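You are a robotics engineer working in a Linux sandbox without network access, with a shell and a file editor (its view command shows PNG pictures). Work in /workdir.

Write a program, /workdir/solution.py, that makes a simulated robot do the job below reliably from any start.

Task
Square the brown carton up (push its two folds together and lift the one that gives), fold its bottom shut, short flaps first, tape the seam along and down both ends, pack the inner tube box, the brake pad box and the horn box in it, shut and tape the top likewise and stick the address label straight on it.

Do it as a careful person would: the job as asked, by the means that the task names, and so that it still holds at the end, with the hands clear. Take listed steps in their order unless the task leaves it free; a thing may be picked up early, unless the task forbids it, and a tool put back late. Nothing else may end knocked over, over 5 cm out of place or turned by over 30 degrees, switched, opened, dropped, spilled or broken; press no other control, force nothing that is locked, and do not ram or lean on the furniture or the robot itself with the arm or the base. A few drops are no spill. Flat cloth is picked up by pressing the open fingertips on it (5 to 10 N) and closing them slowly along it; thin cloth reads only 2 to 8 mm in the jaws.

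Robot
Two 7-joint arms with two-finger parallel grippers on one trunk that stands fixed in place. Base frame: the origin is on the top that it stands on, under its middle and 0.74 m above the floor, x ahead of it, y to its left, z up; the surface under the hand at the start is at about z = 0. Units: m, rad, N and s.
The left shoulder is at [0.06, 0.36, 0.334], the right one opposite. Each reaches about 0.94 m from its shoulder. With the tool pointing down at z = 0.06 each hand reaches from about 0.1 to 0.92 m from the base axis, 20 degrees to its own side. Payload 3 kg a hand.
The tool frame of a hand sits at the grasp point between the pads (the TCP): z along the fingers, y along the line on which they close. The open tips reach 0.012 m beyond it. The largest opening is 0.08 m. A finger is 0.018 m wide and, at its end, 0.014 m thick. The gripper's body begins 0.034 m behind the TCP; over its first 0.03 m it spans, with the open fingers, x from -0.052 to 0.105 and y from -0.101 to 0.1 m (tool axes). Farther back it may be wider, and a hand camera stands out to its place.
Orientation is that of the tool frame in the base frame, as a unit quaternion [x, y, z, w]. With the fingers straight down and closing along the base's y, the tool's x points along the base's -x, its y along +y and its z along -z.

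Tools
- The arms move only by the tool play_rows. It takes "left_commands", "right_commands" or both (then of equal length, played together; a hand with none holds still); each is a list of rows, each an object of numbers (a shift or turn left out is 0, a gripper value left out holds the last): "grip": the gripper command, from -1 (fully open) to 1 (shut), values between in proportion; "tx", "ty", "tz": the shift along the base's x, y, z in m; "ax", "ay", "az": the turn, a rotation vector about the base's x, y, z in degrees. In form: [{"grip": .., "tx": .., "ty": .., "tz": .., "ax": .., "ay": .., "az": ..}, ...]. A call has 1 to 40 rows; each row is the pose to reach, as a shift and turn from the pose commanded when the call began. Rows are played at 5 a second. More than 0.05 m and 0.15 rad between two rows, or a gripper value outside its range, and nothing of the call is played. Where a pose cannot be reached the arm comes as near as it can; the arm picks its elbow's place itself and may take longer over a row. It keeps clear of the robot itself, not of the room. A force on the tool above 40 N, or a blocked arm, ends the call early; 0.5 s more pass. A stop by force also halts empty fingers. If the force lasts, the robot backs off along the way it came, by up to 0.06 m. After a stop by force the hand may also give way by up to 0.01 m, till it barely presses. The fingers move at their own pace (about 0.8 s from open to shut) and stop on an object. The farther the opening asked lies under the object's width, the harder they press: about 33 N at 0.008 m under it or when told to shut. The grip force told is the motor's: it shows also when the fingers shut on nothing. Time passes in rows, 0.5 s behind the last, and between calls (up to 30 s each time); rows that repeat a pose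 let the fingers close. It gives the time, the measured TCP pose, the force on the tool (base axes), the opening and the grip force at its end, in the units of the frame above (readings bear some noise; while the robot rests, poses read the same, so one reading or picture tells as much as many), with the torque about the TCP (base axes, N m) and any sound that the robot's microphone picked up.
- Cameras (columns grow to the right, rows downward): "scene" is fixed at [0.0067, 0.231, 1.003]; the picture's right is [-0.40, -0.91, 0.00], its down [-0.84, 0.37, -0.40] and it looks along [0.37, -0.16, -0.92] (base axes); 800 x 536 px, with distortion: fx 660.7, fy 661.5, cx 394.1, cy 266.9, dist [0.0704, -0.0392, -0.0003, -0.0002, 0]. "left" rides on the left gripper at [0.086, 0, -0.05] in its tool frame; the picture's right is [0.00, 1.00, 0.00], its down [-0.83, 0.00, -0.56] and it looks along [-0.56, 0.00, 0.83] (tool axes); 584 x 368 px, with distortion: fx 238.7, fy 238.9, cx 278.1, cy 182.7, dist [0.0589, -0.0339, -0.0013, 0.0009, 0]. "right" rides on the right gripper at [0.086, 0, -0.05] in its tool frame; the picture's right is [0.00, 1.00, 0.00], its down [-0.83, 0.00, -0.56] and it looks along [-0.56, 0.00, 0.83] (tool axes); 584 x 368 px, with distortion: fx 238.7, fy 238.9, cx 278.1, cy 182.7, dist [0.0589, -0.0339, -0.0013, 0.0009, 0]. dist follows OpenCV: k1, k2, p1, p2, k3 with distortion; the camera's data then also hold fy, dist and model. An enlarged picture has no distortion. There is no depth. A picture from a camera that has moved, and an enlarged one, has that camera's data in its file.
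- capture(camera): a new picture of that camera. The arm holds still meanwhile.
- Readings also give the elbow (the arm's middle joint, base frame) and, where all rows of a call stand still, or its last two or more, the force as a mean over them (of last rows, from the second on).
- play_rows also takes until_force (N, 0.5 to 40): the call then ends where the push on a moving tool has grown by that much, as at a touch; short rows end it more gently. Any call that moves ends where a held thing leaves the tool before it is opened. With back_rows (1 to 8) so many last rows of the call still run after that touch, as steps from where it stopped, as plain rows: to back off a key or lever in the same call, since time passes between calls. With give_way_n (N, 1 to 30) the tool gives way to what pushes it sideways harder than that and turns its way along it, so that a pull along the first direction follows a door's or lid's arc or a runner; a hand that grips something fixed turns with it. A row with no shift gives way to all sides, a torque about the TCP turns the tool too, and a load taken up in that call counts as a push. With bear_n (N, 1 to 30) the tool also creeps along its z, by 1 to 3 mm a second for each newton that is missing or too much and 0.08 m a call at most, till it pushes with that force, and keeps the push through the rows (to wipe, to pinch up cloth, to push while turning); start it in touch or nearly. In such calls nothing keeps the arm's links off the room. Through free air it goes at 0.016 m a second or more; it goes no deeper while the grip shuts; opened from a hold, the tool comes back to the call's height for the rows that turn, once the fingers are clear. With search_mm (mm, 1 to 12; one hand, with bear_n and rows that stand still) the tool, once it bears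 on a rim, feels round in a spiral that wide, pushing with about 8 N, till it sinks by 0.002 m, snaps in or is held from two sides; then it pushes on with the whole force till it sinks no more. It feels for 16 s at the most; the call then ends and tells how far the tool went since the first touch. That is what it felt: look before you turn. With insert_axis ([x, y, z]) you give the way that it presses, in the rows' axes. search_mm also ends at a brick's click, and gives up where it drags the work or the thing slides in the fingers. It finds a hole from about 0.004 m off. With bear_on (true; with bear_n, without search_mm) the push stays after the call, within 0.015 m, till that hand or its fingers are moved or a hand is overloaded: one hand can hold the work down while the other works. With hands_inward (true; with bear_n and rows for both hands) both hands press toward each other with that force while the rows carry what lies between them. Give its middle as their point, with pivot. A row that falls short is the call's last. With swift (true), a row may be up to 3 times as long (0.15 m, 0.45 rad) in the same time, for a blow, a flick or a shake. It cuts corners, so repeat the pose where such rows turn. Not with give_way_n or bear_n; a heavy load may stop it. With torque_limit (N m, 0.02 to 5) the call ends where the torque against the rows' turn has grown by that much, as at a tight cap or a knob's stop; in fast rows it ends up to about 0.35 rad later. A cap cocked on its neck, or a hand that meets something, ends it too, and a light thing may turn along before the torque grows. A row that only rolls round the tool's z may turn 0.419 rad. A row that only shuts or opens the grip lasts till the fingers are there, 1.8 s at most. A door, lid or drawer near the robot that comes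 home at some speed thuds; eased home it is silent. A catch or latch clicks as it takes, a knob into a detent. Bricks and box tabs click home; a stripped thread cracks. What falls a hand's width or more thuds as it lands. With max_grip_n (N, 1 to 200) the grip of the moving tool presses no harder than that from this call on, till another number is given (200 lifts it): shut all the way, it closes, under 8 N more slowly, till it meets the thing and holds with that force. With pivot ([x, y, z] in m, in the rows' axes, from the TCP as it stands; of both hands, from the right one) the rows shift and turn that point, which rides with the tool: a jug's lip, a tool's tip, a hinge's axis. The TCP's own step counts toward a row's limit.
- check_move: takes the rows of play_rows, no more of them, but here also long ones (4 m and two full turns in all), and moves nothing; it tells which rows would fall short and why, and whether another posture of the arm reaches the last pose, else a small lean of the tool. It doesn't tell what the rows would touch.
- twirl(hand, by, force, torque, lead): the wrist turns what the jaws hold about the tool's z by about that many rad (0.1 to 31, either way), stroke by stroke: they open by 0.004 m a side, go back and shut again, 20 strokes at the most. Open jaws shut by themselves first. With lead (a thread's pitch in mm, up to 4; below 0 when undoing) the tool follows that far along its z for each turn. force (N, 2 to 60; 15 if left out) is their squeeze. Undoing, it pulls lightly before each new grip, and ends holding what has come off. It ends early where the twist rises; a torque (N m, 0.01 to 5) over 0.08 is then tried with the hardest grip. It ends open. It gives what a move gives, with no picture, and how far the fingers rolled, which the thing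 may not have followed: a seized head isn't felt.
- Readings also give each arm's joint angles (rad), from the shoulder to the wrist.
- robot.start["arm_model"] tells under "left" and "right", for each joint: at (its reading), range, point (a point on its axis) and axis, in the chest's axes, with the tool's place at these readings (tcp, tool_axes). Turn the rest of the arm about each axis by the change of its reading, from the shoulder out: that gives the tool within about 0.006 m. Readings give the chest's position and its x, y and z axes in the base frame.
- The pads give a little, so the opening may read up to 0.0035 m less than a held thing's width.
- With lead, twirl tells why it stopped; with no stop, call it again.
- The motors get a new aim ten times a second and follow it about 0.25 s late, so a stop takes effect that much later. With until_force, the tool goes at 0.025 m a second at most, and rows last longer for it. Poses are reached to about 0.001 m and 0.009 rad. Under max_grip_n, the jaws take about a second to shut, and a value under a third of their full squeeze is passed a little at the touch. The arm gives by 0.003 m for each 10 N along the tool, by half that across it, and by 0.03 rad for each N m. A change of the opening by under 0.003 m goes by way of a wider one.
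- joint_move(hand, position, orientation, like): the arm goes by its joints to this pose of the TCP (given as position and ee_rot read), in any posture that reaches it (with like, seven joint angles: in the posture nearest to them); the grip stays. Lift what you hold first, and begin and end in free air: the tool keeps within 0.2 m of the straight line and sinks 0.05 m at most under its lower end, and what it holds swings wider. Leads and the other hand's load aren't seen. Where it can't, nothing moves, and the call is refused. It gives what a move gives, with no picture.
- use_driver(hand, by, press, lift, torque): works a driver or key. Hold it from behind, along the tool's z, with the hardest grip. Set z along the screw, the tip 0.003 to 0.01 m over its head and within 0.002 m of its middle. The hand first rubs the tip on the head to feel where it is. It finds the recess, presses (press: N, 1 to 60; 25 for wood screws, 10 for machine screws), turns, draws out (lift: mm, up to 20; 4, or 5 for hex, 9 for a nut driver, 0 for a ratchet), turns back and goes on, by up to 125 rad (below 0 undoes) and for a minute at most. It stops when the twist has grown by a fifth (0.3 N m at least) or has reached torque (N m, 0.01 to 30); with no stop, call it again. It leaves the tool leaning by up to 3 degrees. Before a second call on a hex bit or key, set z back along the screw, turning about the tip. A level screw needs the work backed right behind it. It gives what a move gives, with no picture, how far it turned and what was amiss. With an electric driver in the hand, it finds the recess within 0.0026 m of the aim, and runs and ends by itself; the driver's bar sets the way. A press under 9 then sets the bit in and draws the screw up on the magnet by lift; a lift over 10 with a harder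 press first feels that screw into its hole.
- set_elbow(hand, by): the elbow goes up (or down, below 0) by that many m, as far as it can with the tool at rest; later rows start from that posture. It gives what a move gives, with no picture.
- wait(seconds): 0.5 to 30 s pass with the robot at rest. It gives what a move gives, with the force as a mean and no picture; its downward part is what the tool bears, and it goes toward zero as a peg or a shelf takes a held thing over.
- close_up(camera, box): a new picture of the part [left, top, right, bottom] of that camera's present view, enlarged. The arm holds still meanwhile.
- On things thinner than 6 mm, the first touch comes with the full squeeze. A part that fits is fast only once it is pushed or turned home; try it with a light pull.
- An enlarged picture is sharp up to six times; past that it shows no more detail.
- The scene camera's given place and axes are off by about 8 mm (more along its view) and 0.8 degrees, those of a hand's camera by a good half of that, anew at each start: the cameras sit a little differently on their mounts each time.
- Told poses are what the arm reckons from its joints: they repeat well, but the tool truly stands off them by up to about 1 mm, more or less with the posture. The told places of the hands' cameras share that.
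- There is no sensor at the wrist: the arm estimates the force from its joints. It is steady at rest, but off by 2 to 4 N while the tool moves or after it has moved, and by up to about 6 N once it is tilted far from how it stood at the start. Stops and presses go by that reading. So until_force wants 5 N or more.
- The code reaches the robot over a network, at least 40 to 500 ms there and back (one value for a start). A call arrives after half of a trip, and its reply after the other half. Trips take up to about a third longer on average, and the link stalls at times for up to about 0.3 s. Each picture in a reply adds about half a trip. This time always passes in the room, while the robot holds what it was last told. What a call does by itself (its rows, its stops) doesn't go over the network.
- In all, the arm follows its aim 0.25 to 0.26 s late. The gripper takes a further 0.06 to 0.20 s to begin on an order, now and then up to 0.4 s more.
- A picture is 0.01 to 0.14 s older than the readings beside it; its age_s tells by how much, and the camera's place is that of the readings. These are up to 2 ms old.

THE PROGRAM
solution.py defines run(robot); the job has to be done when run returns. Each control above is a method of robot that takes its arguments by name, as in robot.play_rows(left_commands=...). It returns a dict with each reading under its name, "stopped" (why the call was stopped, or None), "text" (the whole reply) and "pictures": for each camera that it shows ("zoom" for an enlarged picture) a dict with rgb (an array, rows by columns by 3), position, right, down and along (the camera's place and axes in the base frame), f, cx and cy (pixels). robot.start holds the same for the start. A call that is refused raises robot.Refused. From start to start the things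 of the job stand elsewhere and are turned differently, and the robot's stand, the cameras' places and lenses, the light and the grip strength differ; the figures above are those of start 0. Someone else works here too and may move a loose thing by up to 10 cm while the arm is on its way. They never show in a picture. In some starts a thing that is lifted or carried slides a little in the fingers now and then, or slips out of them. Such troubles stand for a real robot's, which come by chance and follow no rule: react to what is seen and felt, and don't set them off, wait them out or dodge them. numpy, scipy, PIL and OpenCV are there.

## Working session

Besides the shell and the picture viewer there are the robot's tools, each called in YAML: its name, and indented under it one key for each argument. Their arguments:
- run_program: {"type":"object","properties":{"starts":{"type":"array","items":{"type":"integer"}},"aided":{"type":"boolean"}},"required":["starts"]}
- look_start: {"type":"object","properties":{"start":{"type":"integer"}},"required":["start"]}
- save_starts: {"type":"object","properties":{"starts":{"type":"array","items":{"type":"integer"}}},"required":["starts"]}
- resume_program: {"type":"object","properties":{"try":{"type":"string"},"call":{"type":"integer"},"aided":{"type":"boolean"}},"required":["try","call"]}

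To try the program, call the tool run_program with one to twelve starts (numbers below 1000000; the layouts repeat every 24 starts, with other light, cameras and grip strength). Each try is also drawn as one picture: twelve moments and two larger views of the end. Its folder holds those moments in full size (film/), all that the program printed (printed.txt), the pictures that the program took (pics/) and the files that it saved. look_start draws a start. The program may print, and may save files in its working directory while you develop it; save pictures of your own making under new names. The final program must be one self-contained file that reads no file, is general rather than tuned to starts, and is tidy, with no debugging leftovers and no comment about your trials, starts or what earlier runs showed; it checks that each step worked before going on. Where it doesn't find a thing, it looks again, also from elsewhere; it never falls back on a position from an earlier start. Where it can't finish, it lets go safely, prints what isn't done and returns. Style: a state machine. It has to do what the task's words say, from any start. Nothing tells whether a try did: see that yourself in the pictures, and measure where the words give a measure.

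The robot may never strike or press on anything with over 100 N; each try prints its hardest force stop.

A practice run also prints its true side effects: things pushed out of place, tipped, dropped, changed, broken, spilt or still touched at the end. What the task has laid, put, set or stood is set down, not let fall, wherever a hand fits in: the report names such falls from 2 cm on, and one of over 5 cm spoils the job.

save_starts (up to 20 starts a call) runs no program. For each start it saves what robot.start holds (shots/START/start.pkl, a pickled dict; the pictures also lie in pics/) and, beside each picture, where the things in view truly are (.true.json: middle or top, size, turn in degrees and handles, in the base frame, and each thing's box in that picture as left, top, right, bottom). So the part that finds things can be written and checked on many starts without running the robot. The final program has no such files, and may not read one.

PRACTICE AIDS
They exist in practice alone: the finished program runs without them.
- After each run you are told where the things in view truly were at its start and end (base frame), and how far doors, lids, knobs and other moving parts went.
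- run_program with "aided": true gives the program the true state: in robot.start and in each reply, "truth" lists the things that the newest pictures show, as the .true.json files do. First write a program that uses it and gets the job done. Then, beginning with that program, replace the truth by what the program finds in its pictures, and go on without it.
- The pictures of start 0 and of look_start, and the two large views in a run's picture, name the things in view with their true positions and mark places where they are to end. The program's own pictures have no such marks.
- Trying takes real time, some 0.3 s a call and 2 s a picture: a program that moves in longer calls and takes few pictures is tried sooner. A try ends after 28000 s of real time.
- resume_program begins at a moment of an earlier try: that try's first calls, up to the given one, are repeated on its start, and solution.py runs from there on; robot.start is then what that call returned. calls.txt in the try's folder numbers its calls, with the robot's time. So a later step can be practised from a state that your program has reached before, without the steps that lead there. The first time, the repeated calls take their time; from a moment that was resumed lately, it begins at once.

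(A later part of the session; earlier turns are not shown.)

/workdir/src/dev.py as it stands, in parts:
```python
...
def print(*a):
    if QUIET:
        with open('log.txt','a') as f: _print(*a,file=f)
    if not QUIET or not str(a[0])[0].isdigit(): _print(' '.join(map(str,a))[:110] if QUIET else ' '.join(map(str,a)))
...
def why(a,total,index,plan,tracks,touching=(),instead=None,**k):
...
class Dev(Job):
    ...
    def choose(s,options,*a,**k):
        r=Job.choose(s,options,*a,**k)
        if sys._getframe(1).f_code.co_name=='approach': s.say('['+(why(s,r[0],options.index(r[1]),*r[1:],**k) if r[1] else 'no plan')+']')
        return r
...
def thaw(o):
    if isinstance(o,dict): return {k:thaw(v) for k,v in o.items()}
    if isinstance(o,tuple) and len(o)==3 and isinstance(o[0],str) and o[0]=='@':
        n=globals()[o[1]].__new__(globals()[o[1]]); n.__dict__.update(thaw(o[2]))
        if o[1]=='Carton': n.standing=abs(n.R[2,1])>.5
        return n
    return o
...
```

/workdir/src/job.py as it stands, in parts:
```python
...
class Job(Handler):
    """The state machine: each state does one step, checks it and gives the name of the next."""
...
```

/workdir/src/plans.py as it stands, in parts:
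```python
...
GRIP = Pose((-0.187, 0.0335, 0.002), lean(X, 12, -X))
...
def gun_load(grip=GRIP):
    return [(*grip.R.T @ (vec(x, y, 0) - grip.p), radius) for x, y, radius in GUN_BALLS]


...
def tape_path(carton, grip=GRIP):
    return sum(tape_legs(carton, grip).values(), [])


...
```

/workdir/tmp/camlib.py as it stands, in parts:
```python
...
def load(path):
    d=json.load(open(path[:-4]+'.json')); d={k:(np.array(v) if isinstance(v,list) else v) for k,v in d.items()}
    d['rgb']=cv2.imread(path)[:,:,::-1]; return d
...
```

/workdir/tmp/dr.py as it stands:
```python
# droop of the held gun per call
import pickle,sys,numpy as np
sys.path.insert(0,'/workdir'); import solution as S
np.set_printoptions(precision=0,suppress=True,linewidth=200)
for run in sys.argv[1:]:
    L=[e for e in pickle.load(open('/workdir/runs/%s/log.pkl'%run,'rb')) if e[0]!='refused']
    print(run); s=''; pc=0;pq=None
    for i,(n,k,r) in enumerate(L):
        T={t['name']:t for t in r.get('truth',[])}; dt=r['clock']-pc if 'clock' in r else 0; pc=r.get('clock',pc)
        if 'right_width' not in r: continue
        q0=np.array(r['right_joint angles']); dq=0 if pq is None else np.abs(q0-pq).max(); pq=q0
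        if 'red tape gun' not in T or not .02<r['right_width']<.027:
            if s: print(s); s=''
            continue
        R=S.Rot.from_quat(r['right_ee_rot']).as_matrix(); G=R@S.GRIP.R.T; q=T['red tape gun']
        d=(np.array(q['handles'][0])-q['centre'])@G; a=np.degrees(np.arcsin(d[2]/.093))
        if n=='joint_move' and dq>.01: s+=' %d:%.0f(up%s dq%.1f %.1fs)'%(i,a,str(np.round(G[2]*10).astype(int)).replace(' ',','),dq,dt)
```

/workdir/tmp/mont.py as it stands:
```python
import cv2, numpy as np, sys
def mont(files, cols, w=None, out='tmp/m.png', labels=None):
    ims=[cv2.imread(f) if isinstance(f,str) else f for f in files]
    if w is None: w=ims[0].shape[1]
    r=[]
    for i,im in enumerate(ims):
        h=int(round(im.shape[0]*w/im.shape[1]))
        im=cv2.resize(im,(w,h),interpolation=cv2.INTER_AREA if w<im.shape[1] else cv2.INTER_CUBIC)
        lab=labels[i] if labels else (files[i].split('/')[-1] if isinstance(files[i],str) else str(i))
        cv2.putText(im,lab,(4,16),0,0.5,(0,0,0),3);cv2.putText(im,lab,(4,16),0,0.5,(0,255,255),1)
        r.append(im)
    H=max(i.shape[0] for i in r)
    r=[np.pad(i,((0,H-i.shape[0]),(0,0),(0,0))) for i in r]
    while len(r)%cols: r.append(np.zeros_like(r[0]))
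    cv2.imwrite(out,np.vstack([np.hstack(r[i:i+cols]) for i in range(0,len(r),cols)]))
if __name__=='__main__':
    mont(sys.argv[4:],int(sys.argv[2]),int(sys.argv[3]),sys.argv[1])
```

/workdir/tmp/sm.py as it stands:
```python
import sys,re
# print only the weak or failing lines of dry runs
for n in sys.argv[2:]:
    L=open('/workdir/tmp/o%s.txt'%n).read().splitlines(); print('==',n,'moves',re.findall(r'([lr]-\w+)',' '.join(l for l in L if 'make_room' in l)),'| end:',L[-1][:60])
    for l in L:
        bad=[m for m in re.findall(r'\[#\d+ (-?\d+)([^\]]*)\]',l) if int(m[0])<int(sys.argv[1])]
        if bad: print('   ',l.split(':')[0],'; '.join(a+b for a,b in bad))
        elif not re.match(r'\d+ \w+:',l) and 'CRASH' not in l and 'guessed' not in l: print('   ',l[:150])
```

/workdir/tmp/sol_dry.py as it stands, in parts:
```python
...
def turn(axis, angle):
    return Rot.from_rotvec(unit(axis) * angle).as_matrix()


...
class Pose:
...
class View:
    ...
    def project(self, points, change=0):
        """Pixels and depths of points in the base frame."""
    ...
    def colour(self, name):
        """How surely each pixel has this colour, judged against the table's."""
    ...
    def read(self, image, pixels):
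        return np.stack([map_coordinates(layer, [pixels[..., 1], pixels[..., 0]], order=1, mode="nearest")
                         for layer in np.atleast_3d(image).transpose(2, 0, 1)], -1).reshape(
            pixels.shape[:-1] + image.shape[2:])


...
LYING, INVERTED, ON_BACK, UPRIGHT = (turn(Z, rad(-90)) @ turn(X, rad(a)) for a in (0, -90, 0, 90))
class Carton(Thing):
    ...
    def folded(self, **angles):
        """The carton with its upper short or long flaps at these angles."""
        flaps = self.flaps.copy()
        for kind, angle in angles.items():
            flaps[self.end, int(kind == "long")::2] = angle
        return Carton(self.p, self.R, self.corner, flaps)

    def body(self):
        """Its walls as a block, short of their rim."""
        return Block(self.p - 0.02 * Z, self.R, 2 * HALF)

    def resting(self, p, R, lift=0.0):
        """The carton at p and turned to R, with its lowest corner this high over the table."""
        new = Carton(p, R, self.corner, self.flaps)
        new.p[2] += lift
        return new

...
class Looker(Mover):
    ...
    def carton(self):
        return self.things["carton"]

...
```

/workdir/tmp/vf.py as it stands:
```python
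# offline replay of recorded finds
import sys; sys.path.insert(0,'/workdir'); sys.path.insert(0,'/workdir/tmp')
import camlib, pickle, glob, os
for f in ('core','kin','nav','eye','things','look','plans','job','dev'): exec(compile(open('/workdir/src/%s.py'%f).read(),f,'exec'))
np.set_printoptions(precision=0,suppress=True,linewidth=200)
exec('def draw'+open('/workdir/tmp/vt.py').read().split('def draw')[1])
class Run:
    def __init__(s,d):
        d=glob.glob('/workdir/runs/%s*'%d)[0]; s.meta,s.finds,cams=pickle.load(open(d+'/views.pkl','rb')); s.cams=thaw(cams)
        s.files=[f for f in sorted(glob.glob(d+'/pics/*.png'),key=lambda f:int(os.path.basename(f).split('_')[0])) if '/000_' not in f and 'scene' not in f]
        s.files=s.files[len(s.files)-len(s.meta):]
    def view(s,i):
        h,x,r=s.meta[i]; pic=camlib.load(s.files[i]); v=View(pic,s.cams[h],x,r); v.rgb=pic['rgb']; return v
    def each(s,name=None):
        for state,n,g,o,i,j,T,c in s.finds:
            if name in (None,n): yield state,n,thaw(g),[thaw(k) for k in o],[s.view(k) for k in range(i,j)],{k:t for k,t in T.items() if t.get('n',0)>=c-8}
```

```bash
cd /workdir; python3 tmp/sm.py 7 0 1 2 3 4 6 7 8 9 10 11 12 13 14 15 16 17 18 19 20 22 23 | cut -c1-200; grep put_back tmp/o*.txt | cut -c1-220 | grep gun
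```

```text
== 0 moves ['l-horn', 'l-inne', 'r-gun'] | end: 465 finish:
== 1 moves ['l-brak', 'l-inne', 'l-gun', 'r-gun'] | end: 492 finish:
== 2 moves ['l-horn', 'l-inne', 'r-gun'] | end: 466 finish:
== 3 moves ['r-inne', 'r-gun'] | end: 462 finish:
    31 make_room 6 |r joints 6@3/7 at gun roll 5
== 4 moves ['r-horn', 'l-inne'] | end: 466 finish:
    73 invert 3 apart 185 arms 140 |l joints 54@2/24 at label 1 |r joints 5@2/24
== 6 moves ['l-horn', 'r-inne', 'r-gun'] | end: 464 finish:
== 7 moves ['l-brak', 'l-horn', 'l-inne'] | end: 465 finish:
== 8 moves ['l-brak', 'r-horn', 'r-gun'] | end: 480 finish:
== 9 moves ['l-brak', 'l-inne'] | end: 463 finish:
== 10 moves ['l-horn', 'r-gun'] | end: 438 finish:
== 11 moves ['l-inne', 'l-gun', 'r-gun'] | end: 538 finish:
    217 lay_down 6 apart 202 arms 145 |l joints 12@22/24 |r leaflet 6@3/24
    398 fold_long 4 |l pole 4@2/19
== 12 moves ['l-brak', 'l-inne', 'r-gun'] | end: 475 finish:
== 13 moves ['l-brak', 'l-horn', 'l-inne', 'r-gun'] | end: 470 finish:
== 14 moves ['r-gun'] | end: 447 finish:
    327 fold_long 4 |l pole 4@2/19
== 15 moves ['l-inne', 'r-gun'] | end: 451 finish:
    336 fold_long 4 |l pole 4@2/19
== 16 moves ['l-inne', 'r-gun'] | end: 446 finish:
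== 17 moves ['r-gun'] | end: 462 finish:
    433 put_back 6 apart 215 arms 155 |l joints 6@10/11 |r joints 8@0/11
== 18 moves ['r-gun'] | end: 482 finish:
== 19 moves ['l-brak', 'l-inne', 'r-gun'] | end: 467 finish:
== 20 moves ['l-inne', 'r-gun'] | end: 505 finish:
    362 fold_long 4 |l pole 4@2/19
== 22 moves ['l-brak', 'l-horn', 'l-inne', 'r-gun'] | end: 479 finish:
== 23 moves ['l-brak', 'l-horn', 'r-gun'] | end: 526 finish:
tmp/o11.txt:512 put_back: [#0 25] [#0 15 |r joints 24@3/7 at gun roll 5] r-gun put[ 22. -16.]
tmp/o17.txt:433 put_back: [#3 6 apart 215 arms 155 |l joints 6@10/11 |r joints 8@0/11] [#0 15 |r self 31@3/7 at gun roll 5] r-gun put[ 29. -18.]
tmp/o18.txt:448 put_back: [#3 8 apart 215 arms 155 |l joints 8@10/11 |r joints 10@0/11] [#0 15 |r self 29@3/7 at gun roll 5] r-gun put[ 28. -19.]
tmp/o20.txt:477 put_back: [#36 15] [#0 15 |r self 51@3/7 at gun roll 5] r-gun put[ 28. -18.]
tmp/o23.txt:493 put_back: [#3 7 apart 215 arms 155 |l joints 7@10/11 |r joints 10@0/11] [#0 15 |r self 32@3/7 at gun roll 5] r-gun put[ 23. -18.]
tmp/o5.txt:527 put_back: [#8 15] [#0 15 |l other arm 41@3/7 at gun roll 5] l-gun put[ 20. -23.]
```

```bash
cd /workdir; python3 tmp/dr.py 060_start6 060_start5 060_start2 | cut -c1-700; python3 tmp/tp.py 060_start2 | cut -c1-120 | sed -n 1,60p
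```

```text
060_start6
 95:32(up[-1,,0,10] dq0.7 3.9s) 96:32(up[-3,-1,10] dq0.4 1.7s) 97:32(up[-2,-2,10] dq0.4 1.4s) 98:32(up[,0,,0,10] dq1.1 2.6s)
 274:30(up[-4,-1,,9] dq0.7 2.6s) 275:30(up[-2,,1,10] dq0.9 2.9s) 276:30(up[-10,,-1,,,0] dq1.0 2.4s) 281:30(up[-3,,2,,9] dq1.1 2.9s) 282:31(up[-1,-1,10] dq0.5 2.2s) 283:33(up[,2,,0,10] dq0.5 1.5s) 292:33(up[,0,,0,10] dq1.4 3.2s)
 340:26(up[-3,,4,,9] dq0.8 2.5s) 341:26(up[-7,,1,,7] dq0.6 2.6s) 342:26(up[-10,,-1,,,0] dq1.1 2.5s) 347:26(up[-2,,0,10] dq0.8 2.6s) 348:27(up[-1,,2,10] dq0.9 2.5s) 349:33(up[,2,,0,10] dq1.2 2.3s) 357:33(up[,0,,0,10] dq1.5 3.2s)
 406:31(up[-1,,0,10] dq0.7 2.5s) 407:32(up[-4,,0,,9] dq0.7 2.0s) 408:32(up[-10,,-1,,,0] dq1.2 2.7s) 413:32(up[-6,,4,,7] dq0.5 2.1s) 414:32(up[-2,,4,,9] dq1.0 2.3s) 415:33(up[,2,,0,10] dq0.7 1.9s) 423:33(up[,0,,0,10] dq1.5 3.2s)
 471:29(up[-3,,6,,8] dq0.7 2.6s) 472:28(up[-10,,-1,,,0] dq1.6 3.2s) 477:29(up[4,4,8] dq1.5 3.4s) 478:32(up[,2,,0,10] dq1.1 3.0s) 486:33(up[,0,,0,10] dq1.4 3.1s)
060_start5
 119:1(up[,0,,0,10] dq0.7 4.0s)
 296:6(up[4,7,5] dq0.9 3.0s) 297:6(up[0,8,6] dq0.5 2.4s) 298:6(up[-10,,-1,,,0] dq1.5 3.3s) 325:6(up[-8,,4,,5] dq0.7 2.4s) 326:6(up[-5,,1,,9] dq0.9 2.3s) 327:7(up[,0,,0,10] dq0.6 1.6s)
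 675:2(up[-6,,3,,7] dq1.4 4.8s) 676:1(up[-10,,,2,,,0] dq1.3 3.0s) 677:2(up[-10,,-1,,,0] dq0.3 1.2s) 700:2(up[-5,,5,,8] dq0.6 2.1s) 701:3(up[5,7,5] dq1.3 2.5s) 702:20(up[,0,,0,10] dq0.7 1.9s)
 823:1(up[,0,,0,10] dq0.3 3.2s)
 868:2(up[,0,,0,10] dq0.3 3.3s)
060_start2
 107:1(up[,0,,0,10] dq0.6 3.8s)
 274:1(up[-2,,0,10] dq0.8 2.5s) 275:4(up[-1,,9,,5] dq1.6 3.4s) 276:5(up[-10,,-1,,,0] dq1.1 2.3s) 303:5(up[-5,,3,,8] dq0.8 2.5s) 304:6(up[,0,,0,10] dq0.9 2.3s)
 701:1(up[1,4,9] dq0.5 2.0s) 702:1(up[-7,,6,,4] dq1.1 3.3s) 703:1(up[-10,,-1,,,0] dq1.3 3.0s) 729:-0(up[-6,,7,-3] dq0.3 1.6s) 730:13(up[,2,,0,10] dq1.5 3.6s) 731:30(up[,2,,0,10] dq0.8 1.9s) 736:30(up[,0,,0,10] dq1.5 3.4s)
 786:1(up[-5,,1,,9] dq0.8 3.6s) 787:1(up[-6,,5,,6] dq0.8 2.2s) 788:1(up[-5,,7,,5] dq1.8 4.0s) 789:1(up[-10,,-1,,,0] dq0.9 2.1s) 811:1(up[-7,,6,,2] dq0.2 1.4s) 812:8(up[,0,,0,10] dq1.0 2.5s)
060_start2
279 roller [-161.2   14.1   59.5] twist 0.1 F [ 1.6  2.6 -4.1] w22.0 g27 a87.8 
282 roller [-152.3   13.2  -50.5] twist 0.2 F [ 2.8 -0.4 -4.5] w22.0 g27 a87.8 
283 roller [-130.    12.2  -51.7] twist 0.1 F [ 2.1  4.7 -4.1] w22.0 g27 a87.8 
284 roller [-130.6   12.1  -52.4] twist 0.5 F [ 1.9  5.5 -4.3] w22.0 g27 a87.8 rip
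285 roller [-107.4   13.9   16.5] twist 0.1 F [ 0.6  1.2 -4. ] w22.0 g26 a87.8 rip
286 roller [-108.3   12.9   10.6] twist 0.4 F [ 3.4  1.6 12.7] w22.0 g27 a87.8 rip
287 roller [-79.7  11.8  11.1] twist -0.3 F [ 0.9  4.5 13.2] w22.0 g27 a87.8 rip
294 roller [96.4 13.3 12.5] twist 2.0 F [2.3 0.3 3.2] w22.3 g27 a87.8 rip, rip, rip, rip, rip, rip
299 roller [130.2  12.8 -63.6] twist -2.3 F [ 1.7 -0.4 -4.1] w22.9 g27 a87.8 rip
300 roller [141.   12.7 -59.4] twist -3.3 F [ 0.9 -3.3 -1.1] w22.9 g27 a87.8 snap
301 roller [180.3  11.4  26.7] twist -1.2 F [ 2.   1.3 -4.5] w22.3 g27 a87.8 
706 roller [-151.4   -1.1  -52. ] twist 0.1 F [ 1.8  2.2 -2.9] w22.0 g27 a87.6 
707 roller [-131.6   -1.9  -53.8] twist 0.5 F [ 1.2  3.5 -3.8] w22.0 g26 a87.6 
708 roller [-132.    -1.6  -54.4] twist 1.0 F [ 1.8  3.7 -4. ] w22.0 g27 a87.6 rip
709 roller [-105.1   -1.    15.5] twist -0.3 F [ 2.7  1.1 -2.5] w22.0 g27 a87.6 snap, rip
710 roller [-106.1   -1.6   10.5] twist -0.1 F [ 1.   2.2 13.5] w22.0 g27 a87.6 rip
711 roller [-81.6  -2.8   9.9] twist 0.5 F [ 1.1  3.3 13.2] w22.0 g27 a87.6 rip
716 roller [95.9 -2.  11.5] twist 2.5 F [0.4 0.3 1.4] w22.5 g27 a87.6 rip, rip, rip, rip, rip
721 roller [130.2  -3.4 -63.9] twist -2.6 F [ 2.  -3.9 -3.7] w22.7 g27 a87.6 rip, snap, rip
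722 roller [141.   -3.  -60.9] twist -3.1 F [ 0.7 -3.4 -0.8] w22.9 g27 a87.6 rip
723 roller [153.   -3.6 -59.5] twist -6.9 F [  0.2 -11.3   9.3] w24.1 g28 a87.7 
725 roller [127.2  -2.1  42.3] twist -0.2 F [ 1.   1.6 -3.5] w22.0 g28 a87.7 snap
792 roller [-151.9    1.6  -52. ] twist 0.2 F [ 0.8 -0.1 -5. ] w22.0 g28 a87.6 
793 roller [-130.9   -0.1  -52.2] twist 0.1 F [ 1.2  5.8 -4.2] w22.0 g27 a87.6 
794 roller [-132.7   -0.1  -53.4] twist 0.9 F [ 1.1  5.9 -2.6] w22.0 g27 a87.6 rip
795 roller [-108.3    0.8   15.9] twist 0.3 F [ 3.   1.1 -4.2] w22.0 g27 a87.6 rip
796 roller [-107.9   -0.1   10.5] twist -0.0 F [ 1.1  4.8 12.9] w22.0 g27 a87.6 rip
797 roller [-80.9  -0.9  10.5] twist -0.0 F [ 1.3  5.8 14. ] w22.0 g27 a87.6 rip
803 roller [96.2  0.3 12.1] twist 1.8 F [1.4 0.8 1.9] w22.3 g28 a87.6 rip, rip, rip, rip, rip
808 roller [129.7   1.  -63.9] twist -2.6 F [ 1.  -3.7 -3. ] w22.9 g27 a87.6 rip, rip
809 roller [139.4  -0.2 -59.9] twist -3.0 F [-0.5 -3.6 -2.6] w22.9 g27 a87.6 snap, rip, snap
810 roller [181.2  -0.4  26.3] twist -1.7 F [ 0.4  2.  -5. ] w22.3 g27 a87.6 
```

```bash
cd /workdir; cat tmp/q7.py; python3 - <<'E'
import pickle,numpy as np
for st in (6,5,0,12,4,21,1,2):
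    L=pickle.load(open('runs/060_start%d/log.pkl'%st,'rb'))
    print(st,[np.round(np.median([e[2][h+'_grip_force'] for e in L if h+'_width' in e[2] and e[2][h+'_grip_force']>10]),1) for h in ('left','right')])
E
python3 tmp/tp.py 060_start5 060_start0 060_start12 060_start4 060_start21 060_start1| grep -E "start|rip|snap" | awk '{$2="";print}' | sed 's/twist//;s/ g[0-9]* a[0-9.]*//;s/rip/r/g' | cut -c1-90 | head -60
```

```text
from vf import *
import sys
tiles=[]
for name in sys.argv[1:]:
    r=Run(name)
    for k,f in enumerate(r.finds):
        if f[0]=='check_tape':
            j=f[5]; nxt=r.finds[k+1][4] if k+1<len(r.finds) else len(r.meta)
            c=thaw(f[2]); c=fit([r.view(i) for i in range(f[4],f[5])],[c])[0]; seen=set()
            for i in range(j,min(nxt,j+3)):
                v=r.view(i); h=r.meta[i][0]; end=-1 if h=='left' else 1
                if h in seen or (v.p-c.p)@c.along*end<0.15: continue
                seen.add(h)
                s=np.arange(-0.05,0.09,.0006)[:,None]; t=np.arange(-.06,.06,.0006)[None,:]
                P=c.top()+(t+0*s)[...,None]*c.across+(end*(HALF[0]+np.minimum(s,0))+0*t)[...,None]*c.along-(np.maximum(s,0)+0*t)[...,None]*Z
                px=v.project(P)[0]; im=np.uint8(np.clip(v.read(np.float32(v.rgb),px)*1.5,0,255)).copy()
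                cv2.putText(im,'%s %s%d %d'%(name[-7:].replace('_start',':'),h[0],c.end,i),(2,12),0,.42,(255,255,255),1); tiles.append(im)
while len(tiles)%6: tiles.append(0*tiles[0])
from PIL import Image
Image.fromarray(np.vstack([np.hstack(tiles[i:i+6]) for i in range(0,len(tiles),6)])).save('m.png')
6 [np.float64(18.1), np.float64(18.0)]
5 [np.float64(19.1), np.float64(20.4)]
0 [np.float64(23.9), np.float64(24.4)]
12 [np.float64(25.0), np.float64(23.6)]
4 [np.float64(30.7), np.float64(30.7)]
21 [np.float64(34.6), np.float64(33.8)]
1 [np.float64(30.4), np.float64(31.8)]
2 [np.float64(20.8), np.float64(20.8)]
060_start5 
306  [-131.7 13.1 -51. ]  1.2 F [-1. 3.9 -3.1] w22.0 r
307  [-106.2 12. 18.4]  0.4 F [ 0. -0.1 -3.7] w22.0 r
308  [-107.1 12.5 11.5]  0.5 F [-0.8 1.4 8. ] w22.0 r
309  [-78.8 11.1 12. ]  0.0 F [-0.4 2.4 11.6] w22.0 r
316  [99.7 11.8 11.9]  1.3 F [-0.4 1.5 0.5] w22.0 r, r, r, r, r
321  [132.2 11.2 -62.5]  -2.2 F [ 0.3 -5.6 -3.4] w22.4 r, r
322  [137.4 10.7 -57.8]  -2.1 F [-0.2 -3.1 -3.5] w22.4 snap
682  [-130.5 -2.1 -51.8]  0.4 F [-0.9 3.4 -2.8] w22.0 r
683  [-106.6 -0.6 16.9]  0.3 F [ 0.6 -0.5 -2.9] w22.0 r
684  [-106.1 -1. 11.5]  -0.1 F [-0.2 -0.2 12.5] w22.0 r
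685  [-79.1 -3.1 11.5]  -0.2 F [-2. 1.9 12.1] w22.0 r
691  [99.1 0.2 11.5]  1.2 F [-0.1 0. 1.8] w22.0 r, r, r, r, r
696  [131.1 -1.4 -60.9]  -1.8 F [-0.7 -5.6 -2.3] w22.4 r
697  [136.7 -0.6 -58.2]  -2.3 F [-0.8 -4.2 -1.5] w22.4 snap, r, snap
060_start0 
274  [-131.5 1.1 -51.9]  0.5 F [ 1.6 3.1 -8.2] w21.8 r
275  [-108.8 1.6 16.4]  0.6 F [ 0.8 -0.1 -8.2] w21.8 r
276  [-107.4 1. 10.9]  0.3 F [ 3.3 -0.3 5.4] w21.8 r
277  [-79. -0.5 11.5]  -0.2 F [2.1 1.1 7.3] w21.8 r
284  [100.5 -1.3 10.8]  0.5 F [ 3.5 0. -1.1] w22.0 r, r, r, r, r
289  [130.4 -1.9 -60. ]  -0.8 F [ 2. -8.6 -7.4] w22.1 r, r
290  [134.9 -2.1 -56.7]  -0.9 F [ 1.8 -7.3 -5.2] w22.2 snap
600  [-132. -1.8 -52.9]  0.4 F [ 2.2 3.8 -6.6] w21.8 r
601  [-106.8 0.4 16. ]  0.3 F [ 2. -0.4 -7.2] w21.8 r
602  [-106.2 0.2 10.6]  -0.1 F [3.4 1.7 9.4] w21.8 r
603  [-79.4 -0.8 11.5]  -0.3 F [1.2 2.6 9.5] w21.8 r
612  [98.8 -0.6 11.4]  1.0 F [ 1.9 0.6 -0.4] w22.0 r, r, r, r, r
617  [130. -1.3 -61. ]  -0.7 F [ 2. -7.1 -4.4] w22.2 r, r, snap, r
618  [136.6 -1.3 -58. ]  -1.3 F [ 2. -8.4 -5.6] w22.2 snap
060_start12 
295  [-131.3 1.9 -50.9]  0.4 F [-0.3 12.2 -5.7] w21.9 r
296  [-109.6 1.3 16.4]  0.9 F [-0.6 5.7 -4. ] w21.9 r
297  [-106.5 1.3 10.6]  -0.1 F [0.5 6.5 9. ] w21.9 r
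298  [-79.9 -0.9 11.5]  -0.2 F [ 0. 5.8 11.6] w21.9 r
305  [99.2 0.8 10.4]  0.2 F [-0.1 5.2 1.9] w22.0 r, r, r, r, r
310  [130.6 0. -60.9]  -1.5 F [ 0.4 0.1 -2.9] w22.2 r, r
311  [137.2 0. -57.3]  -1.7 F [ 0.5 -1.3 -0.6] w22.2 snap
626  [-132.7 -1.9 -53.5]  0.9 F [-0.1 10.5 -6. ] w21.9 r, snap, r
627  [-109.7 -1.4 15.4]  0.5 F [ 0. 8.5 -6.3] w21.9 snap, r
628  [-107.8 -1.2 11.5]  -0.3 F [ 1. 7.5 14.1] w21.9 r
629  [-80.6 -2. 10.6]  -0.3 F [-0.1 10.5 15. ] w21.9 r
634  [96.3 -2.1 10.4]  1.3 F [-2.5 7.5 -1.5] w22.2 r, r, r, r, r
639  [130.8 -2.7 -65.8]  -2.5 F [-0.4 -0.2 -4.5] w22.6 r, snap, r
640  [140.4 -4.6 -59.9]  -2.8 F [-1. -4.8 0.1] w22.6 snap
060_start4 
248  [-129.3 3.6 -48.2]  -0.2 F [ 0.7 2.5 -4.1] w21.8 r
249  [-108.5 3.3 20.4]  0.9 F [ 0.4 0.2 -5.1] w21.8 r
250  [-107.1 3.3 11. ]  0.5 F [-0.8 -1.7 3.3] w21.8 r
253  [-80.1 3.1 11. ]  0.5 F [-1.3 1.6 12.8] w21.8 r
258  [100.4 2.3 10.4]  0.1 F [ 0.3 -0.3 3.2] w21.8 r, r, r, r, r
263  [130.2 0.4 -60.6]  -0.8 F [-1.2 -9.6 -2. ] w22.1 r, r
264  [135.1 1.9 -56.8]  -0.8 F [-0.9 -7.8 -2.6] w22.1 snap
638  [-130.2 1. -49.7]  0.2 F [-0.8 3.7 -2.3] w21.8 r
639  [-106.9 0.8 20. ]  0.1 F [ 1. -0.8 -4.6] w21.8 r
640  [-109.3 0.1 10.4]  0.7 F [-0.1 -1. 5.3] w21.8 r
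642  [-80.9 -0.4 11. ]  0.3 F [-0.6 0.3 9.2] w21.8 r
648  [100.7 -0.6 10.4]  0.1 F [-0.6 -0.2 3.8] w21.8 r, r, r, r, r
653  [131.5 -0.4 -61.9]  -1.0 F [ 0.6 -11.5 -1.9] w22.1 r, r, snap, r
654  [134.9 -2.5 -56.7]  -0.9 F [ 1. -9.1 -1.8] w22.1 snap
```

```bash
cd /workdir/tmp; time python3 q7.py 060_start5 060_start0 060_start12 060_start4 060_start1 060_start2
```

```text
real	0m6.487s
user	0m4.354s
sys	0m0.489s
```

View /workdir/tmp/m.png

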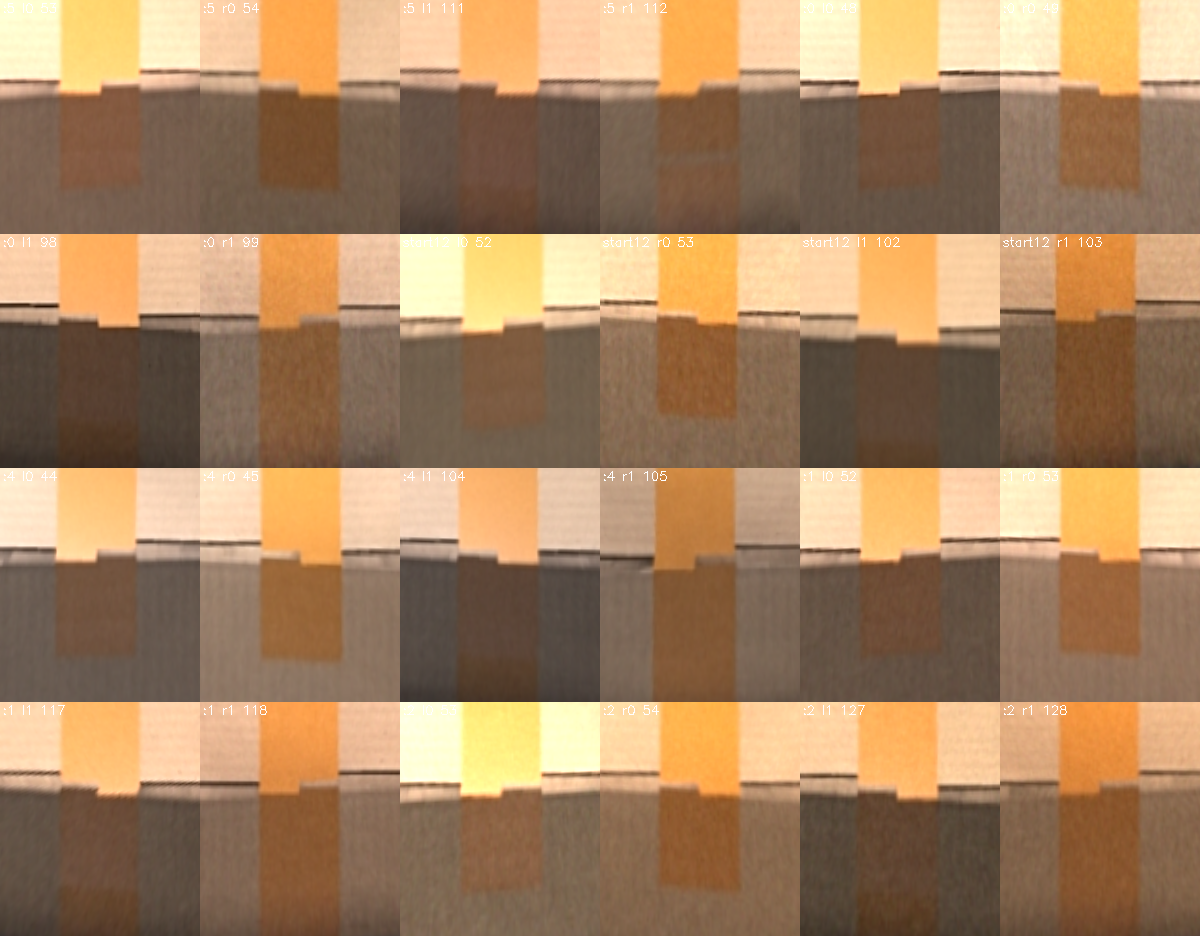

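```bash
cd /workdir; ls runs/060_start6/pics | wc -l; python3 - <<'E'
import pickle,glob
L=[e for e in pickle.load(open('runs/060_start6/log.pkl','rb')) if e[0]!='refused']
caps=[i for i,e in enumerate(L) if e[0]=='capture']
fs=sorted(glob.glob('runs/060_start6/pics/*.png')+glob.glob('runs/060_start6/pics/*.jpg'))
print(len(caps),len(fs),fs[:4])
fs=fs[len(fs)-len(caps):]
sel=[f for c,f in zip(caps,fs) if c in (271,272,278,344,410,474) or 276<c<280 or 408<c<412]
print(sel)
import os; os.system('python3 tmp/mont.py tmp/m.png 2 450 '+' '.join(sel[:4]))
E
```

```text
162
78 81 ['runs/060_start6/pics/000_left.png', 'runs/060_start6/pics/000_right.png', 'runs/060_start6/pics/000_scene.png', 'runs/060_start6/pics/006_right.png']
['runs/060_start6/pics/317_right.png', 'runs/060_start6/pics/324_right.png', 'runs/060_start6/pics/394_right.png', 'runs/060_start6/pics/466_right.png', 'runs/060_start6/pics/533_right.png']
```

View /workdir/tmp/m.png

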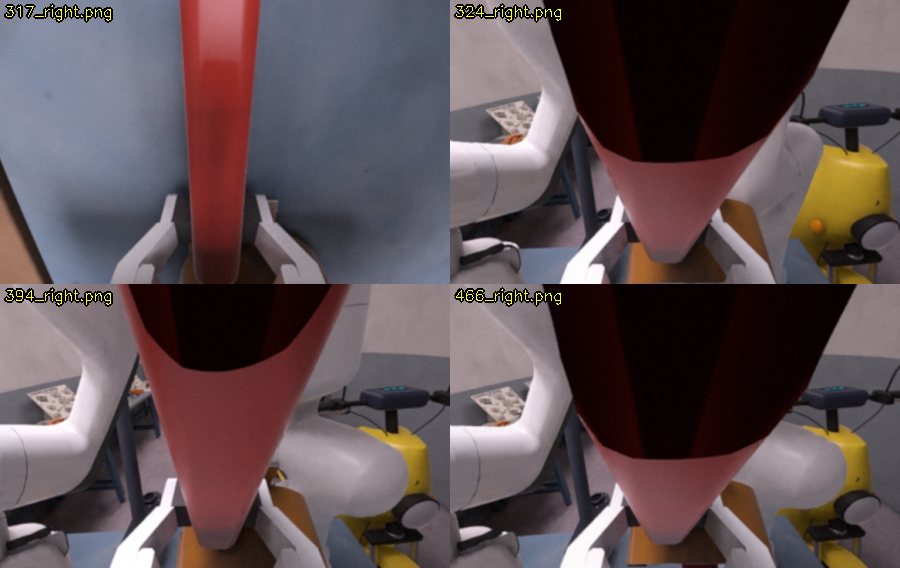

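```bash
cd /workdir/tmp; cat vf.py | head -40; cat q8.py | head -30
```

```text
# offline replay of recorded finds
import sys; sys.path.insert(0,'/workdir'); sys.path.insert(0,'/workdir/tmp')
import camlib, pickle, glob, os
for f in ('core','kin','nav','eye','things','look','plans','job','dev'): exec(compile(open('/workdir/src/%s.py'%f).read(),f,'exec'))
np.set_printoptions(precision=0,suppress=True,linewidth=200)
exec('def draw'+open('/workdir/tmp/vt.py').read().split('def draw')[1])
class Run:
    def __init__(s,d):
        d=glob.glob('/workdir/runs/%s*'%d)[0]; s.meta,s.finds,cams=pickle.load(open(d+'/views.pkl','rb')); s.cams=thaw(cams)
        s.files=[f for f in sorted(glob.glob(d+'/pics/*.png'),key=lambda f:int(os.path.basename(f).split('_')[0])) if '/000_' not in f and 'scene' not in f]
        s.files=s.files[len(s.files)-len(s.meta):]
    def view(s,i):
        h,x,r=s.meta[i]; pic=camlib.load(s.files[i]); v=View(pic,s.cams[h],x,r); v.rgb=pic['rgb']; return v
    def each(s,name=None):
        for state,n,g,o,i,j,T,c in s.finds:
            if name in (None,n): yield state,n,thaw(g),[thaw(k) for k in o],[s.view(k) for k in range(i,j)],{k:t for k,t in T.items() if t.get('n',0)>=c-8}
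from vf import *
S_=pickle.load(open('/workdir/runs/058_start3/states.pkl','rb'))
L=[e for e in pickle.load(open('/workdir/runs/058_start3/log.pkl','rb')) if e[0]!='refused']
class R_: start=L[594][2]
a=Dev.__new__(Dev); Job.__init__(a,R_); a.__dict__.update(thaw(S_[596][1])); a.busy=set()
for x in (.25,.262,.277):
  c=a.carton.resting((x,0,0),a.carton.R)
  for h in HANDS:
    for face in (1,-1):
        ops=lay_plans(c,h,face); k=dict(touching=('carton',),instead={'carton':c.body()})
        r=Job.choose(a,ops,tries=20,**k); print(x,h,face,why(a,r[0],ops.index(r[1]),*r[1:],**k) if r[1] else None)
for sunk in (0,.2,.35,.45,-.2):
  for c in (a.carton.resting((.274,0,0),a.carton.R),Carton((.274,0,0),INVERTED),a.carton.resting((.25,0,0),a.carton.R)):
    g=Pose(GRIP.p,turn(Y,-sunk)@GRIP.R); a.load['right']=gun_load(g); ops=[{'right':tape_path(c,g)}]; k=dict(shared=10,instead={'carton':c.body()},idle=HOLDING)
    r=Job.choose(a,ops,**k); k.pop('idle'); print(sunk,c.p*1e3,why(a,r[0],0,*r[1:],**k) if r[1] else None)
```

```bash
cd /workdir/tmp; cat > q10.py <<'E'
from vf import *
np.set_printoptions(precision=1)
def width(view,pose,x0,x1):
    grid = np.stack(np.meshgrid(np.arange(x0,x1,0.002), GRIP.p[1] + np.arange(-0.05, 0.05, 2e-4), 0.015), -1)
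    pixels = view.project(pose.p + (grid[:, :, 0] - GRIP.p) @ GRIP.R @ pose.R.T)[0]
    red = view.read(view.colour("red"), pixels) > 0.5
    return 0.2 * np.median(red[250:].cumprod(0).sum(0) + red[249::-1].cumprod(0).sum(0))
for name in sys.argv[1:]:
    r=Run(name); L=[e for e in pickle.load(open(glob.glob('/workdir/runs/%s'%name)[0]+'/log.pkl','rb')) if e[0]!='refused']
    caps=[i for i,e in enumerate(L) if e[0]=='capture']; w0=None
    for k,i in enumerate(caps):
        e=L[i-1][2]
        if L[i][1]['camera']!='right' or not .018<e['right_width']<.026: continue
        T={t['name']:t for t in L[i][2].get('truth',[])}
        if 'red tape gun' not in T: continue
        pose=Pose(e['right_position'],Rot.from_quat(e['right_ee_rot']).as_matrix()); G=pose.R@GRIP.R.T; q=T['red tape gun']
        a=np.degrees(np.arcsin(((np.array(q['handles'][0])-q['centre'])@G)[2]/.093)); v=r.view(k)
        w=np.array([width(v,pose,*s) for s in ((-.268,-.24),(-.25,-.23),(-.236,-.22))])
        if pose.p[2]<.05: w0=w
        elif abs(a)>2.5: g=1-w0/w; print(name,'a %.1f'%a,w,'g',g*100,'est %.1f'%np.degrees(.94*g[0]-.22*g[0]**2))
S_=pickle.load(open('/workdir/runs/060_start6/states.pkl','rb'))
L=[e for e in pickle.load(open('/workdir/runs/060_start6/log.pkl','rb')) if e[0]!='refused']
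class R_: start=L[255][2]
a=Dev.__new__(Dev); Job.__init__(a,R_); a.__dict__.update(thaw(S_[256][1])); a.busy={'left'}
for sunk in (0,.3,.45,.57):
  for c in (a.carton.resting((.274,0,0),UPRIGHT).folded(short=90,long=90),a.carton,a.carton.resting((.25,0,0),UPRIGHT).folded(short=90,long=90)):
    g=Pose(GRIP.p,turn(Y,-sunk)@GRIP.R); a.load['right']=gun_load(g); ops=[{'right':tape_path(c,g)}]; k=dict(shared=10,instead={'carton':c.body()})
    r=Job.choose(a,ops,**k); print(sunk,c.p*1e3,why(a,r[0],0,*r[1:],**k) if r[1] else None)
E
python3 q10.py 060_start6 060_start5 060_start2 060_start1 058_start5 2>&1 | tail -30
```

```text
/workdir/tmp/q10.py:20: RuntimeWarning: divide by zero encountered in divide
  elif abs(a)>2.5: g=1-w0/w; print(name,'a %.1f'%a,w,'g',g*100,'est %.1f'%np.degrees(.94*g[0]-.22*g[0]**2))
060_start6 a 29.6 [67.8 60.6 52.4] g [69.3 65.7 59.9] est 31.3
060_start6 a 26.5 [46.8 44.1 38.3] g [56.  52.8 45.7] est 26.2
060_start6 a 31.2 [72.  67.9 57.2] g [71.4 69.7 64. ] est 32.0
060_start6 a 27.8 [57.8 52.6 45. ] g [64.  60.5 53.8] est 29.3
060_start5 a 6.2 [23.2 22.6 22. ] g [9.5 7.1 4.5] est 5.0
060_start5 a 5.7 [23.2 22.6 22.1] g [9.5 7.1 5. ] est 5.0
060_start2 a 4.8 [23.2 23.  22.1] g [10.3 10.   6.8] est 5.4
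060_start2 a 4.7 [23.4 22.8 21.9] g [11.1  9.2  5.9] est 5.8
060_start2 a -4.0 [0. 0. 0.] g [-inf -inf -inf] est -inf
060_start1 a 3.0 [21.6 21.2 21. ] g [8.3 6.6 5.7] est 4.4
058_start5 a 22.1 [36.8 33.2 30.2] g [42.4 36.1 29.8] est 20.6
058_start5 a 20.0 [33.4 30.2 28. ] g [37.7 31.1 25.7] est 18.5
058_start5 a 19.6 [32.  29.2 27. ] g [34.4 27.7 21.5] est 17.0
0 [274.   0.  53.] #0 23
0 [267.3   3.4 132.5] #0 25
0 [250.   0.  53.] #0 18
0.3 [274.   0.  53.] #0 23
0.3 [267.3   3.4 132.5] #0 25
0.3 [250.   0.  53.] #0 17
0.45 [274.   0.  53.] #0 23
0.45 [267.3   3.4 132.5] #0 25
0.45 [250.   0.  53.] #0 18
0.57 [274.   0.  53.] #0 23
0.57 [267.3   3.4 132.5] #0 25
0.57 [250.   0.  53.] #0 19
```

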